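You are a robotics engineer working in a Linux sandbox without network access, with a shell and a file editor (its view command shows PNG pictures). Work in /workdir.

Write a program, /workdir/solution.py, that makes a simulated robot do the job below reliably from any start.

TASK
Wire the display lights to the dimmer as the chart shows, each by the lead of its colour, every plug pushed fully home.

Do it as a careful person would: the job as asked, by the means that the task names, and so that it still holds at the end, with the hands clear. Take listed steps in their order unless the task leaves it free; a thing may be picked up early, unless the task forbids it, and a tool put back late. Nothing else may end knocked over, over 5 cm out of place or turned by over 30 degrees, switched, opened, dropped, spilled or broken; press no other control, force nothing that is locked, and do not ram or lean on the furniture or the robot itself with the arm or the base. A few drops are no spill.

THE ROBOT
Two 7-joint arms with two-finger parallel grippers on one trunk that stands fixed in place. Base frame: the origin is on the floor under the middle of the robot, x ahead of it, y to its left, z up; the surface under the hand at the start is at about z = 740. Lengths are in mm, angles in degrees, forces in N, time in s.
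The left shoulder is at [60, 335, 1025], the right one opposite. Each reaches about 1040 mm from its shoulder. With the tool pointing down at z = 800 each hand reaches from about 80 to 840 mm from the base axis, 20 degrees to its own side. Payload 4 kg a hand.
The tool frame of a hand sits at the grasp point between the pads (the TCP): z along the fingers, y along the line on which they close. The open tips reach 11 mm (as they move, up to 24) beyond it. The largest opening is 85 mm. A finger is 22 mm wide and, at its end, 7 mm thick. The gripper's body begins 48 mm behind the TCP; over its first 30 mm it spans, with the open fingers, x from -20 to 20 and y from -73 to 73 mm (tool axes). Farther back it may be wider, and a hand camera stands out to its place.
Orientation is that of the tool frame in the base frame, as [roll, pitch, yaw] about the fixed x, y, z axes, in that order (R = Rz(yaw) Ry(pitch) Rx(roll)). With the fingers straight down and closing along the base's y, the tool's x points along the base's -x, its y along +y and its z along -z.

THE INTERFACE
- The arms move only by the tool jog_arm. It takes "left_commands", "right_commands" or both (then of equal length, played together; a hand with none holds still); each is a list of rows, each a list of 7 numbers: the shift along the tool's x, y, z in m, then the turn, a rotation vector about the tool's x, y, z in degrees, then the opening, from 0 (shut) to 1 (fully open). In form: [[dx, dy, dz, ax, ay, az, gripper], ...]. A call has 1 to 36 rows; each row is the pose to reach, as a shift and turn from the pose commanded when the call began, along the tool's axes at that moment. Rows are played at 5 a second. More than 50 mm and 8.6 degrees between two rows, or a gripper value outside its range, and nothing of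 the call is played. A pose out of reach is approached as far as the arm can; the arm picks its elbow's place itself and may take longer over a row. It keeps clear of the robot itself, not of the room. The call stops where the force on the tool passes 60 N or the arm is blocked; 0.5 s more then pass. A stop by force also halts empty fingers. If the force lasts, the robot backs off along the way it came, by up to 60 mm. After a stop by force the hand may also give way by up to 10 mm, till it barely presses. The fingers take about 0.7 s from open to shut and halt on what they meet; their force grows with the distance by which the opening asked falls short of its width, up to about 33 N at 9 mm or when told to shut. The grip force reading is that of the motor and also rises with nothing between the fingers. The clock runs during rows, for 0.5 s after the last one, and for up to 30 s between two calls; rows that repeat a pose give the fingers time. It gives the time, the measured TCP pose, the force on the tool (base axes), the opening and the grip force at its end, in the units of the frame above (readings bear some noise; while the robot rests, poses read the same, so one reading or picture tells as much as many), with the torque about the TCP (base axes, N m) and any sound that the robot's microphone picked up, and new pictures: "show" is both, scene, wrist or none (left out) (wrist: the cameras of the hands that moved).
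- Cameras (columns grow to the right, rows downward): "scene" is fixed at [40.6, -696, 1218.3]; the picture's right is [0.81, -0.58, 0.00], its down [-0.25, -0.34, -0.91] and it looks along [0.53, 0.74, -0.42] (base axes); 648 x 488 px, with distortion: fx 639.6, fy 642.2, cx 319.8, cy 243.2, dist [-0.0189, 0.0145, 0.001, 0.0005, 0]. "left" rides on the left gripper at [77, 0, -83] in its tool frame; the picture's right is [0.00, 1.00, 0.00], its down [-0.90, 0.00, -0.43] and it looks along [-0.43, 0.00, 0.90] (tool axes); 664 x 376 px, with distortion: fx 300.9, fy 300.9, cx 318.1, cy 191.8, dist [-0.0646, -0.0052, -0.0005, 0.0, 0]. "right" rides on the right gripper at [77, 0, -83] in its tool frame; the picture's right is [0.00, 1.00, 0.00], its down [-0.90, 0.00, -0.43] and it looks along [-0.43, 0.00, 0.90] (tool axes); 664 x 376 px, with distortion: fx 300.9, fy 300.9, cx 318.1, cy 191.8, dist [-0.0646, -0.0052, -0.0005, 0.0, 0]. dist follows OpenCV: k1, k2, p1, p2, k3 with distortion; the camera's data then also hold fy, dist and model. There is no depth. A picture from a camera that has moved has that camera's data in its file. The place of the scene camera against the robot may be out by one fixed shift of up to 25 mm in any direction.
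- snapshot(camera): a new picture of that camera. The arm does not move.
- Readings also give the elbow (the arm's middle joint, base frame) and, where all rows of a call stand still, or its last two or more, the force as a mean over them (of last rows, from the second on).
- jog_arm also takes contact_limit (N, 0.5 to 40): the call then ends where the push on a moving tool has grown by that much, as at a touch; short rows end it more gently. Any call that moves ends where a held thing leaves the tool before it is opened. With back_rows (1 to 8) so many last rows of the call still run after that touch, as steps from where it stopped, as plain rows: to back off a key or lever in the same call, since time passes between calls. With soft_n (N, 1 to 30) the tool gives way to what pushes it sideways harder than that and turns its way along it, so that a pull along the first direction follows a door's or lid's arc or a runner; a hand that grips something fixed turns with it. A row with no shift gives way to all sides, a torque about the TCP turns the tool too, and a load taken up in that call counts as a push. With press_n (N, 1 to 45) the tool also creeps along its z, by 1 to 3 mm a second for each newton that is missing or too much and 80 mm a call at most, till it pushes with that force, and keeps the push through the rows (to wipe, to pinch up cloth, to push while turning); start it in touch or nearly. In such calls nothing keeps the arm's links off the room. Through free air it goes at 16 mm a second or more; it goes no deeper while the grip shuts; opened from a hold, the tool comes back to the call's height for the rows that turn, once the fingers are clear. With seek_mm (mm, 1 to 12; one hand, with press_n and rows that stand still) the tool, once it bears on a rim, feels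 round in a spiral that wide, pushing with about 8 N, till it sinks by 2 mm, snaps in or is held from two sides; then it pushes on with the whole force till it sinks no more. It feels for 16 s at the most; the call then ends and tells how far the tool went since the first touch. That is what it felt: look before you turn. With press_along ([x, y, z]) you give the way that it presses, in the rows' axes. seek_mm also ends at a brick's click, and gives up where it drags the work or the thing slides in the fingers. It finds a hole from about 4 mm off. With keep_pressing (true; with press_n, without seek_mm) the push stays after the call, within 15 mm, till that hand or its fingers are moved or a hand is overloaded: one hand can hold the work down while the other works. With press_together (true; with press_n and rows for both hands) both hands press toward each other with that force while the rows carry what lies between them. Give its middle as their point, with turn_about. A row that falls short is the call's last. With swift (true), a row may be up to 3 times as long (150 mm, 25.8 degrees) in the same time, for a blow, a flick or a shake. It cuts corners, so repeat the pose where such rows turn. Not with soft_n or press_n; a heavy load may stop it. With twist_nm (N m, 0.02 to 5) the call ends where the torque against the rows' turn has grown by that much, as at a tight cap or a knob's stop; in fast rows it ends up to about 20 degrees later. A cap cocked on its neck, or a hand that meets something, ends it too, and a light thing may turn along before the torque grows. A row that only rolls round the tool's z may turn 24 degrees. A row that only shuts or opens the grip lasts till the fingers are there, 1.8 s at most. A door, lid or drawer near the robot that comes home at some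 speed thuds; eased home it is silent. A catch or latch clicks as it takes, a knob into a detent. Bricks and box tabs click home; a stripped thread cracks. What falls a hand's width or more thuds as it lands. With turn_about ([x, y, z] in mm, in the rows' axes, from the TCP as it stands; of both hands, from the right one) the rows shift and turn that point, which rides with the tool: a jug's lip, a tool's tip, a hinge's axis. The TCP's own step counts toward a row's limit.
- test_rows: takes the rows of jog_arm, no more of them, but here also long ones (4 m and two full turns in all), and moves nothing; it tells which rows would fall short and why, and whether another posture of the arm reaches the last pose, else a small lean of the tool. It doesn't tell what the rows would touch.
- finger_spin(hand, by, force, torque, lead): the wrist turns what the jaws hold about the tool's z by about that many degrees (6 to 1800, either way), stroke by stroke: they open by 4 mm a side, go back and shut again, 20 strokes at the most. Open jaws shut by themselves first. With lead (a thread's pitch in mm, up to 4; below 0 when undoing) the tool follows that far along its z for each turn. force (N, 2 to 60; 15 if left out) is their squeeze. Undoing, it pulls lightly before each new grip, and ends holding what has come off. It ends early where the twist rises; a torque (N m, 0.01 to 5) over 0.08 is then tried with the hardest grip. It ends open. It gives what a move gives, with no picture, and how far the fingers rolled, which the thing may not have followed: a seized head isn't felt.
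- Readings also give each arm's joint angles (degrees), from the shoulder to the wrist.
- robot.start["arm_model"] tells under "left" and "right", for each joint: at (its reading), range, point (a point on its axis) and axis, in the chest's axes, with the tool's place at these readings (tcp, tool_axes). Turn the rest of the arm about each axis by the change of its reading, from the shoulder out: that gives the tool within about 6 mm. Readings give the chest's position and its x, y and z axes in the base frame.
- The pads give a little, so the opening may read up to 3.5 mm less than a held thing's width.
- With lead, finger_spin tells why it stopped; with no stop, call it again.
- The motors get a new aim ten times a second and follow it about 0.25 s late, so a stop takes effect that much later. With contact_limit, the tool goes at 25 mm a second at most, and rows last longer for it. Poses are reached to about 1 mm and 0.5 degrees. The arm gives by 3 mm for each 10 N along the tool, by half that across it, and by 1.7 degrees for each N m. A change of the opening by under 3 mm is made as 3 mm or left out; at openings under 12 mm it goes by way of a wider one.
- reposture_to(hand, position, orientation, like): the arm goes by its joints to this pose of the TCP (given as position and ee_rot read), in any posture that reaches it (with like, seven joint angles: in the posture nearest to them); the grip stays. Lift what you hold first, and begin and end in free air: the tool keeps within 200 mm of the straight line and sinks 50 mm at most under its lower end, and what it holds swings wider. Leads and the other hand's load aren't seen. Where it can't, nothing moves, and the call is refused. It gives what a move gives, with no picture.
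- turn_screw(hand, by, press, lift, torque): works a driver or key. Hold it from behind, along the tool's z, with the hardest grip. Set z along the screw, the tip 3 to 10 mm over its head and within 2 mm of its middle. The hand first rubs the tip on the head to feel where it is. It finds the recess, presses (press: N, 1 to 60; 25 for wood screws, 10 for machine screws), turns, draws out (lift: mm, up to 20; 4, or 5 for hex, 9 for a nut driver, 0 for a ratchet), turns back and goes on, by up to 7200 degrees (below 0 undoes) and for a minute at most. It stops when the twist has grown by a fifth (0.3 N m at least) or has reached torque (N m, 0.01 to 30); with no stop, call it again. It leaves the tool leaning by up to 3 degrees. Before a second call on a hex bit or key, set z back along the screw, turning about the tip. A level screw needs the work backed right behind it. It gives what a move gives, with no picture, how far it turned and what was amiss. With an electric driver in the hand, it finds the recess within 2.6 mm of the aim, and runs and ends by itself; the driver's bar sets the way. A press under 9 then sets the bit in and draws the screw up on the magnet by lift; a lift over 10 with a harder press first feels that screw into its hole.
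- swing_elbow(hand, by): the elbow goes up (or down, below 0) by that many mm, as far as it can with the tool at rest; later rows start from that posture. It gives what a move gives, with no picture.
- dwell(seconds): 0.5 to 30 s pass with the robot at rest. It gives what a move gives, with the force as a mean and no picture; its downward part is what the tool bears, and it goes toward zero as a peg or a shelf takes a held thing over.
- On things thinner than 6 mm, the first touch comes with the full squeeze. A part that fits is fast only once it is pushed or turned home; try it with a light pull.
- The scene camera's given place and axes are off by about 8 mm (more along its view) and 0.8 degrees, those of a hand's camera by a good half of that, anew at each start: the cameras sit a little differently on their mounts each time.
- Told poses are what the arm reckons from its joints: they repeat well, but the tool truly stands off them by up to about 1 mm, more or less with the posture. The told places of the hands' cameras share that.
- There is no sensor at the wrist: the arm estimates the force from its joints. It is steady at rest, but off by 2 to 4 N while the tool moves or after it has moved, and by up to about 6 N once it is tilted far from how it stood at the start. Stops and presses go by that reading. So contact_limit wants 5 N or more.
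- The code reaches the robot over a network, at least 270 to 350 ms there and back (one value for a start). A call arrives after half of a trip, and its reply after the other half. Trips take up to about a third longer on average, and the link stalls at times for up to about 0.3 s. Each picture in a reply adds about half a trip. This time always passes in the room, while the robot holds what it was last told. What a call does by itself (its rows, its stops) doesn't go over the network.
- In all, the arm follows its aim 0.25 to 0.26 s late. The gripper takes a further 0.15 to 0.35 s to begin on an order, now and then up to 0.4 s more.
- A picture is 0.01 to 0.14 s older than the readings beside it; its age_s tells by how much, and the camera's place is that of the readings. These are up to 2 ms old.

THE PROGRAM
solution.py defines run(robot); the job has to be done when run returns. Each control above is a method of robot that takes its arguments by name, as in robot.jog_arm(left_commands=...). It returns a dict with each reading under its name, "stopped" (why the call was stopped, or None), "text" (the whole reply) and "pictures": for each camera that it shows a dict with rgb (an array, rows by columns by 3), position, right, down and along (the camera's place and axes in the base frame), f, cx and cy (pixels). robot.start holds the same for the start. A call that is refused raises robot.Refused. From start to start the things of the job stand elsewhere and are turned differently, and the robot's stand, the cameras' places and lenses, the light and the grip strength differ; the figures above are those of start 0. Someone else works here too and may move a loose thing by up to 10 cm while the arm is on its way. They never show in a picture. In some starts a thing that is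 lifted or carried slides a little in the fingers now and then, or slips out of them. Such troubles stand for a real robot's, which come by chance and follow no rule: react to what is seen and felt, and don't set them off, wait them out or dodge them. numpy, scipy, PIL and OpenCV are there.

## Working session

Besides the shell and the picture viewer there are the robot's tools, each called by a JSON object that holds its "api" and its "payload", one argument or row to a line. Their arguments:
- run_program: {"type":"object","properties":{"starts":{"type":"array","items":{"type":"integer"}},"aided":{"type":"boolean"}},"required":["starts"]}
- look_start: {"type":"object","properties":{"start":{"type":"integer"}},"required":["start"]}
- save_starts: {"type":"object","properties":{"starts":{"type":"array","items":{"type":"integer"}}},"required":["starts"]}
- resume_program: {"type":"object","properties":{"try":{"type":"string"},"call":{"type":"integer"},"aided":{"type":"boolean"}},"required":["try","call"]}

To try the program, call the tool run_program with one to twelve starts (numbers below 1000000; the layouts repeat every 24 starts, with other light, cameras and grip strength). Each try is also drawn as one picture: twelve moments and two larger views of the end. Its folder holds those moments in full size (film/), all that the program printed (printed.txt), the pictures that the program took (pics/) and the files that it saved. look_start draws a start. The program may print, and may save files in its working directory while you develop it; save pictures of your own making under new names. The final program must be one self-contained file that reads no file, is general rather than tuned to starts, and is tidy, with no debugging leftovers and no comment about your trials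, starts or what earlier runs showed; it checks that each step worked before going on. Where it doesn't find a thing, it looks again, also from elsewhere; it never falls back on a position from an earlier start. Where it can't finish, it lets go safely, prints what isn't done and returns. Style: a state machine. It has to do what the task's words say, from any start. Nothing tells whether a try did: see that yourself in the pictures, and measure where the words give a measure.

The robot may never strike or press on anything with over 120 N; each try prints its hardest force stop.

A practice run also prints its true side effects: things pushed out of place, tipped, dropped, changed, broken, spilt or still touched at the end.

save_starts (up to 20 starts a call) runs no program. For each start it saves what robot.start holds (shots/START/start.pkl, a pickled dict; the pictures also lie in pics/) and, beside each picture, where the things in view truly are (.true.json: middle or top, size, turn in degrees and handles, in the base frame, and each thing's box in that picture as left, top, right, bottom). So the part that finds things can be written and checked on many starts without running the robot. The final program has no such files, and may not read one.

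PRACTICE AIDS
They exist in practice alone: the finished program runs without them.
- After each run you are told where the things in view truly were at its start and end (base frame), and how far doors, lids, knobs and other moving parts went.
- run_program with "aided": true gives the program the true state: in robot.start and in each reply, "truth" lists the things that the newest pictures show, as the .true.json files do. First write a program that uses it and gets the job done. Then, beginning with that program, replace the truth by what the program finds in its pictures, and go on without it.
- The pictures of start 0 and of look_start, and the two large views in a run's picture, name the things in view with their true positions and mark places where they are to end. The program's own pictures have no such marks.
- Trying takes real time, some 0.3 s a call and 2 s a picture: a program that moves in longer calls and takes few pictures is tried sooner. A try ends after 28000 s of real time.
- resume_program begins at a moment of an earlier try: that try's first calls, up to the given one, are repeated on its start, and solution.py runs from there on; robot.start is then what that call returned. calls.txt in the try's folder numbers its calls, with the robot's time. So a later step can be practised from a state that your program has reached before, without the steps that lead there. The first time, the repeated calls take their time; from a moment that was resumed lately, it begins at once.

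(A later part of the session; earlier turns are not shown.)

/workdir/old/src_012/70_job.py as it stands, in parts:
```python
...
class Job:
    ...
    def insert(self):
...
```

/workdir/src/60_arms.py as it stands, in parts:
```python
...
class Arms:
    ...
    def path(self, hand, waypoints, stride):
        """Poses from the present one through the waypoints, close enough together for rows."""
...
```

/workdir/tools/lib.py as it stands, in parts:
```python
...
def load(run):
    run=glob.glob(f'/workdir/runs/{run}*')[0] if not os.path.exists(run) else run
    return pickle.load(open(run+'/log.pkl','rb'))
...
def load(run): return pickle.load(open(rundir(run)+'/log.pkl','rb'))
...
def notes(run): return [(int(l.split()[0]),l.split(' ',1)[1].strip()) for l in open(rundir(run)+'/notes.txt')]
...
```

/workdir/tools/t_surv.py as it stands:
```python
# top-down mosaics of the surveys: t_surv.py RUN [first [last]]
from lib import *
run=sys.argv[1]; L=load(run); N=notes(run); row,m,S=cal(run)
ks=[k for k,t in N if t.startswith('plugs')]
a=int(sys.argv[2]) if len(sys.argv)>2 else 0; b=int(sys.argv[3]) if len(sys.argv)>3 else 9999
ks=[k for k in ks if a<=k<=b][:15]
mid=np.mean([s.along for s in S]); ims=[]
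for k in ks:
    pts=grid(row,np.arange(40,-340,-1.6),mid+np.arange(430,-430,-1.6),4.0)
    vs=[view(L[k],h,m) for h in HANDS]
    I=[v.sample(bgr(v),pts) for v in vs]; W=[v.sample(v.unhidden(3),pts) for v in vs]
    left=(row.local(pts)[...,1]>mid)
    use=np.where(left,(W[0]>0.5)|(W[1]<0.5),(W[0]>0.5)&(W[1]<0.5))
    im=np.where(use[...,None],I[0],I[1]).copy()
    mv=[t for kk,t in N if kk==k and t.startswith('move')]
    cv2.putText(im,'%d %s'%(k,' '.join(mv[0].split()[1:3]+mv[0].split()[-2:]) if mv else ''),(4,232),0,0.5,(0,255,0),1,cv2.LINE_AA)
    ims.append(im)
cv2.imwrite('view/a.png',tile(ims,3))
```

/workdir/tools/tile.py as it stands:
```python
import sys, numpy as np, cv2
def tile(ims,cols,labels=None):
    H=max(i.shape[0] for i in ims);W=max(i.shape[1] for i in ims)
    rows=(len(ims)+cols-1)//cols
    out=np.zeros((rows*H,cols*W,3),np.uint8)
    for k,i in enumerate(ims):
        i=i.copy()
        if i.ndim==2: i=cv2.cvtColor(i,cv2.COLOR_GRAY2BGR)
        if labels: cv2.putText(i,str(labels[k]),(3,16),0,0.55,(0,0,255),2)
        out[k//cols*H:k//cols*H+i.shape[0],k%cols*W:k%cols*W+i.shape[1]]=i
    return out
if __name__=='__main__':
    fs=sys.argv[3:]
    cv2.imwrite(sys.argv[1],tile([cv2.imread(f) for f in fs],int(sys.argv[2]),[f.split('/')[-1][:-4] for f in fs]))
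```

```bash
cd /workdir && cp -r src old/src_019; python tools/brief.py 019_start28 019_start41 019_start44 019_start46 019_start34 | cut -c1-300; python - <<'EOF'
import pickle,glob
for d in sorted(glob.glob('/workdir/runs/01[89]_*')):
    L=pickle.load(open(d+'/log.pkl','rb'))
    h=[(i,r.get('heard')) for i,r in enumerate(L) if r.get('heard') and r.get('heard')!='snap']
    if h: print(d[-12:],h)
EOF
```

```text
== 019_start28
23 l blu 625,-45,96 s-4 L-15 R L20 >s-4 p0 t0 L h0.1 w16.8 lay [539 -91] 97
50 l yel 622,37,-72 s-4 R L-20 >s-4 p0 t0 L h-0.7 w16.8 lay [520 70] -68
64 l yel 573,21,-73 s-4 I-20 >s-4 p0 t0 I h0.3 w16.0 P gap1.4 off[-1.4 0.6 0.3] P gap-1.1 SNAP
121 l red 499,116,-108 arc204 L-180 >arc214 p0 t0 L h-0.5 w2.7 lay [460 130] -133
135 r red 523,17,-80 s-4 I-180 | r red 523,18,-77 s30 C-180 >s4 p0 t119 L h-0.2 w12.1 lay [480 170] -77 TANGLED [2.6, -1.6, 1.7]
152 r yel 567,-3,20 s-4 I-320 | r yel 567,-1,16 s23 C-320 >s23 p0 t0 C h2.3 | r yel 568,-1,15 s-4 C-320 >s10 p0 t16 L h-0.1 w16.0 lay [499 -70] 18
186 l blu 497,220,66 s37 C320 >s37 p0 t0 C h-0.3 | l blu 497,223,66 s-4 C320 UNSEEN GIVEUP
198 l blu 473,173,64 s37 C320 >s37 p0 t0 C h0.3 | l blu 474,176,64 s-4 C320 UNSEEN GIVEUP
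210 l blu 454,118,77 s44 C320 >s44 p0 t0 C h0.2 | l blu 453,120,78 s-4 C320 UNSEEN GIVEUP
222 l blu 448,64,90 s4 L320 >s16 p14 t54 L h0.3 w16.0 lay [520 10] 89
250 r red 469,4,-57 s-4 I-180 >s16 p15 t21 C h0.0 | r red 468,3,-63 s-4 C-180 >s16 p12 t17 L h-0.6 w12.1 lay [459 -70] -62
294 RESEAT >s-4 p0 t0 P h-0.4 w12.1 P gap-0.5 off[0.5 0.5 0.5] P gap-1.8 off[1.8 0.1 0.5]
303 RESEAT >s-4 p0 t0 P h0.5 w16.0 P gap-0.8 off[0.8 0.1 0.4] P gap-4.5 off[ 4.5 0.1 -1.1]
== 019_start41
64 l red 486,-80,-97 s-4 I60 | l red 493,-20,-91 arc60 L60 >arc60 p0 t0 L h0.1 w3.1 lay [539 30] -91
120 r yel 586,93,-124 s-4 O I-320 | l yel 588,97,42 s-44 C-320 >arc36 p0 t14 L h-0.2 w2.4 lay [ 479 -130 ] 67 TANGLED [2.4, 1.5, -2.6]
143 r yel 535,-4,58 s-4 I-320 >s-4 p0 t0 I h0.5 w16.1 lay [ 539 -230 ] 51 TANGLED [3.5, 2.4, -2.2] TANGLED [1.3, 2.4, -1.5]
164 r yel 533,-35,50 s-4 I-320 | r yel 534,-34,46 s23 C-320 >s23 p0 t0 C h-0.0 | r yel 534,-34,45 s-4 C-320 >s-4 p0 t0 I h0.2 w16.1 lay [459 90] 47 TANGLED [7.1, -0.1, -1.8]
186 l yel 450,58,69 arc36 L-320 >arc46 p0 t30 L h2.3 w2.4 lay [ 479 -190 ] 94 TANGLED [4.5, 1.1, -3.2]
202 r yel 472,-115,111 arc60 L-320 >arc40 p0 t4 L h2.2 w2.4 lay [ 459 -230 ] 86
232 r yel 470,-44,112 s-30 C-320 | r yel 472,-44,112 s-9 I-320 >s-9 p1 t68 I h1.1 w16.1 P gap1.6 SNAP
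 INSP blue True 1.0 INSP black True None INSP blue True 1.0
258 RESEAT >s-4 p23 t193 P h-0.7 w16.1 P gap-1.6 off[1.6 0.7 0.8] P gap-2.3 off[ 2.3 0.8 -1.2]
267 RESEAT >s-4 p0 t0 P h-0.5 w11.9 P gap-0.6 off[0.6 0.1 0.6] P gap-1.8 off[1.8 0.3 0.6]
276 RESEAT >s-4 p0 t0 P h-0.9 w16.1 P gap-1.0 off[1. 0. 0.7] P gap-1.8 off[ 1.8 0. -1.5]
== 019_start44
36 l blu 572,-219,83 s-4 R L20 >s-4 p0 t0 L h0.0 w17.2 lay [ 468 -220 ] 81
63 l yel 524,-117,-24 s-37 C-320 | l yel 530,-117,174 s-23 A C-320 >s-30 p0 t3 C h-1.1 | l yel 527,-115,177 s-4 L15 A C-320 | l yel 471,-100,-25 arc60 L-320 >arc50 p0 t0 L h2.4 w0.0 GIVEUP
81 r yel 557,-105,-11 s-4 L10 I-320 | r yel 501,-68,-58 arc78 L-320 >arc78 p0 t10 L h-0.1 w2.3 lay [489 60] -83
98 r yel 560,-110,-17 s-9 L10 I-320 >s-9 p4 t109 I h4.8 GIVEUP
110 l yel 488,-45,-52 arc90 L-320 >arc90 p0 t0 L h0.4 w2.3 lay [489 40] -73
127 l yel 512,-74,-52 arc66 L-320 >arc66 p0 t6 L h0.5 w2.8 lay [489 100] -76
144 l yel 465,-15,-60 arc144 L-320 >arc134 p0 t0 L h0.1 w2.8 lay [488 20] -81
161 l yel 456,2,-66 arc162 L-320 >arc162 p0 t0 L h-0.0 w2.8 lay [488 -0] -91
178 r yel 521,-84,-54 arc54 L-320 >arc54 p0 t27 L h5.1 GIVEUP
188 l yel 470,-78,-26 arc102 L-320 >arc102 p0 t0 L h0.2 w2.3 lay [489 60] -80
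215 r bla 453,-193,114 s16 C-60 >s16 p0 t0 C h-0.2 | r bla 456,-196,130 s-4 C-60 >s10 p0 t1 L h0.2 w12.0 lay [ 428 -240 ] 130
262 r blu 443,-46,121 s-37 C320 >s-37 p0 t2 C h0.3 | r blu 445,-47,124 s-4 C320 | r blu 444,-46,124 s-4 L20 I320 >s-4 p0 t25 I h-0.0 w16.1 P gap1.2 SNAP
 INSP yellow True 1.4
322 RESEAT >s-4 p1 t143 P h0.2 w16.1 P gap-2.1 off[2.1 0.5 0.9] P gap-7.6 off[7.6 0.5 0.2]
331 RESEAT >s-4 p0 t0 P h0.4 w16.1 P gap-1.1 off[1.1 0.6 0.3] P gap-3.1 off[ 3.1 0. -0.3]
== 019_start46
23 l blu 574,-162,73 s-4 R L20 >s-4 p0 t0 L h-0.3 w17.3 lay [ 469 -191 ] 70
50 l yel 580,36,-121 s-4 L-15 R L-20 >s-4 p0 t0 L h-0.5 w16.7 lay [489 49] -97
91 l bla 365,-20,83 s-4 I-60 | l bla 366,-23,84 s30 C-60 >s30 p0 t0 C h-0.3 | l bla 365,-26,84 s-4 C-60 >s-4 p0 t0 I h0.3 w11.9 P gap0.4 SNAP
147 r yel 513,-156,-117 s-4 O I-321 >s-4 p0 t0 I h-0.1 w16.0 P gap7.2 off[-7.2 0.1 0.2] S gap-0.5 off[0.5 0.5 7.6] lay [ 489 -411 ] -75
175 r yel 506,-376,-121 s-4 O I-321 >s-4 p0 t0 I h-0.3 w20.1 lay [ 449 -411 ] -91
209 r yel 456,-384,-119 s-4 O I-321 >s-4 p0 t0 I h-0.1 w16.0 P gap5.6 off[-5.6 -0.1 1.5] P gap0.7 off[-0.7 0.1 0.7] S gap4.1 off[-4.1 -0.9 -1.7] lay [ 409 -411 ] -100
238 r yel 472,-343,-101 arc48 L-321 >arc48 p0 t0 L h0.4 w2.4 lay [ 429 -311 ] -72
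252 r yel 421,-307,-102 s-4 I-321 >s-4 p0 t0 I h0.6 w16.0 P gap3.7 off[-3.7 -0.1 0.4] P gap1.0 off[-1. -0.2 1.5] S gap0.3 off[-0.3 0.1 2.7] lay [ 489 -371 ] -75
277 r yel 492,-365,-96 s-4 I-321 >s-4 p0 t0 I h0.5 w16.0 P gap5.8 off[-5.8 0.6 1.9] P gap-2.6 SNAP
== 019_start34
75 l red 465,-43,-127 s16 C60 | l red 462,-43,-129 s-9 I60 >s-4 p0 t0 I h11.9 GIVEUP
88 l red 465,-42,-129 s-30 C60 >arc36 p0 t0 L h0.4 w3.2 lay [490 79] -82
133 r yel 511,168,49 s-4 I-320 >s16 p2 t100 L h0.2 w16.0 lay [470 219] 45
169 l yel 387,28,42 arc210 L-320 >arc210 p0 t0 L h0.8 w1.6 lay [450 39] 92
 INSP blue True 2.1
208 RESEAT >s-4 p0 t0 P h-0.8 w16.0 P gap-2.6 off[ 2.6 -0.2 1.1] P gap-3.9 off[ 3.9 -0.5 0.9]
 INSP black True None
228 RESEAT >s-4 p0 t0 P h0.5 w12.1 P gap-0.7 off[ 0.7 -0.4 -0.1] P gap-2.0 off[ 2. -0.8 -0.5]
248 RESEAT >s-4 p0 t143 P h0.7 w16.0 P gap-1.1 off[1.1 0.6 0.2] P gap-2.3 off[ 2.3 0.9 -0.5]
```

```bash
cd /workdir && python tools/brief.py -a 019_start44 | cut -c1-90 | head -5; python tools/t_surv.py 019_start44 0 220
```

```text
== 019_start44
23 l yel 541,-59,-90 s-4 I-20 >s-4 p0 t0 I h0.3 w16.1 P gap-1.3 SNAP
36 l blu 572,-219,83 s-4 R L20 >s-4 p0 t0 L h0.0 w17.2 lay [ 468 -220 ] 81
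50 r blu 523,-208,83 s-4 I20 >s-4 p0 t0 I h-0.1 w16.1 P gap-1.5 SNAP
63 l yel 524,-117,-24 s-37 C-320 | l yel 530,-117,174 s-23 A C-320 >s-30 p0 t3 C h-1.1 | l
```

View /workdir/view/a.png

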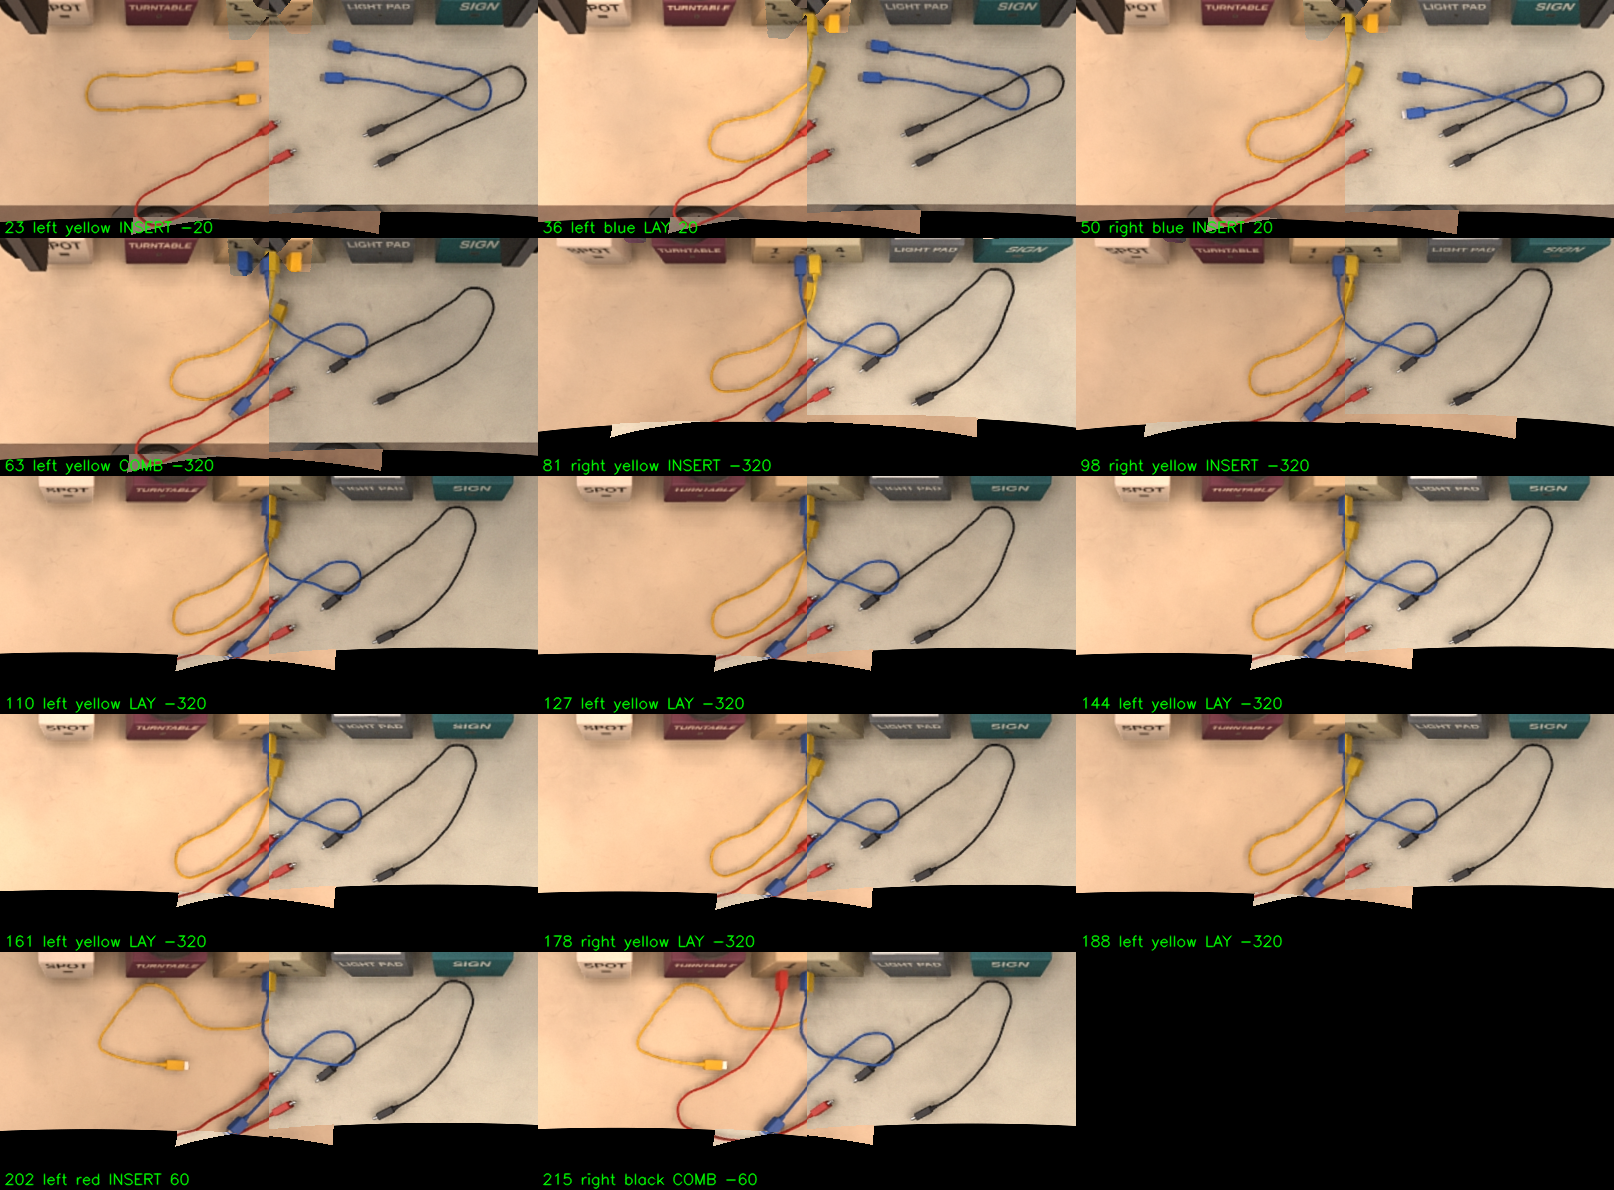

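```bash
cd /workdir && python tools/t_surv.py 019_start46 20 300; cp view/a.png view/b.png; python tools/brief.py -a 019_start46 | cut -c1-60 | head -12; python - <<'EOF'
import sys; sys.path.insert(0,'tools')
from lib import *
L=load('019_start46'); N=notes('019_start46')
for k,t in N:
    if t.startswith('seen') and k>140:
        print(k,t[:50],[(x['centre'],x['yaw']+90,x['tilt'],x['foot_top_z']) for x in L[k]['truth'] if x['name'].startswith('yellow plug') and x['centre'][0]<590] if not isinstance(L[k]['truth'],dict) else [(x['centre'],x['yaw']+90,x['tilt'],x['foot_top_z']) for x in L[k]['truth']['things'] if x['name'].startswith('yellow plug') and x['centre'][0]<590])
EOF
```

```text
== 019_start46
23 l blu 574,-162,73 s-4 R L20 >s-4 p0 t0 L h-0.3 w17.3 lay 
37 l blu 524,-149,70 s-4 I20 >s-4 p0 t0 I h-0.5 w16.0 P gap-
50 l yel 580,36,-121 s-4 L-15 R L-20 >s-4 p0 t0 L h-0.5 w16.
65 l yel 535,62,-122 s-4 I-20 >s-4 p0 t123 I h-0.0 w16.0 P g
78 l red 463,134,-96 s-4 I60 >s-4 p0 t0 I h-0.2 w11.9 P gap-
91 l bla 365,-20,83 s-4 I-60 | l bla 366,-23,84 s30 C-60 >s3
110 l bla 415,-23,82 s-9 I180 >s-9 p0 t13 I h-0.3 w11.9 P ga
124 r red 356,102,-111 s-4 O I-180 >s-4 p0 t0 I h-1.0 w11.9 
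147 r yel 513,-156,-117 s-4 O I-321 >s-4 p0 t0 I h-0.1 w16.0
175 r yel 506,-376,-121 s-4 O I-321 >s-4 p0 t0 I h-0.3 w20.1
195 l blu 436,73,104 s-4 I320 >s-4 p0 t0 I h0.3 w16.0 P gap-
151 seen 7 [([512.1, -156.2, 746.0], -114.7, 0.87)] [([512.0, -157.0, 750.0], 245.0, 71, [737.0, 763.0])]
179 seen 7 [([504.3, -375.9, 746.0], -115.6, 0.92)] [([505.0, -375.0, 751.0], 245.0, 86, [739.0, 762.0])]
197 seen 6 [([435.8, 73.3, 746.0], 103.5, 0.91)] [([456.0, -386.0, 750.0], 242.0, 78, [738.0, 762.0])]
213 seen 7 [([454.4, -383.7, 746.0], -115.6, 0.89)] [([455.0, -385.0, 749.0], 244.0, 76, [738.0, 761.0])]
240 seen 4 [([471.0, -342.7, 742.2], -96.6, 0.65)] [([442.0, -380.0, 750.0], 224.0, 90, [740.0, 759.0])]
254 seen 7 [([420.4, -306.6, 746.0], -101.8, 0.9)] [([421.0, -308.0, 748.0], 258.0, 82, [739.0, 757.0])]
279 seen 7 [([490.7, -365.2, 746.0], -92.1, 0.89)] [([491.0, -366.0, 749.0], 268.0, 78, [738.0, 759.0])]
```

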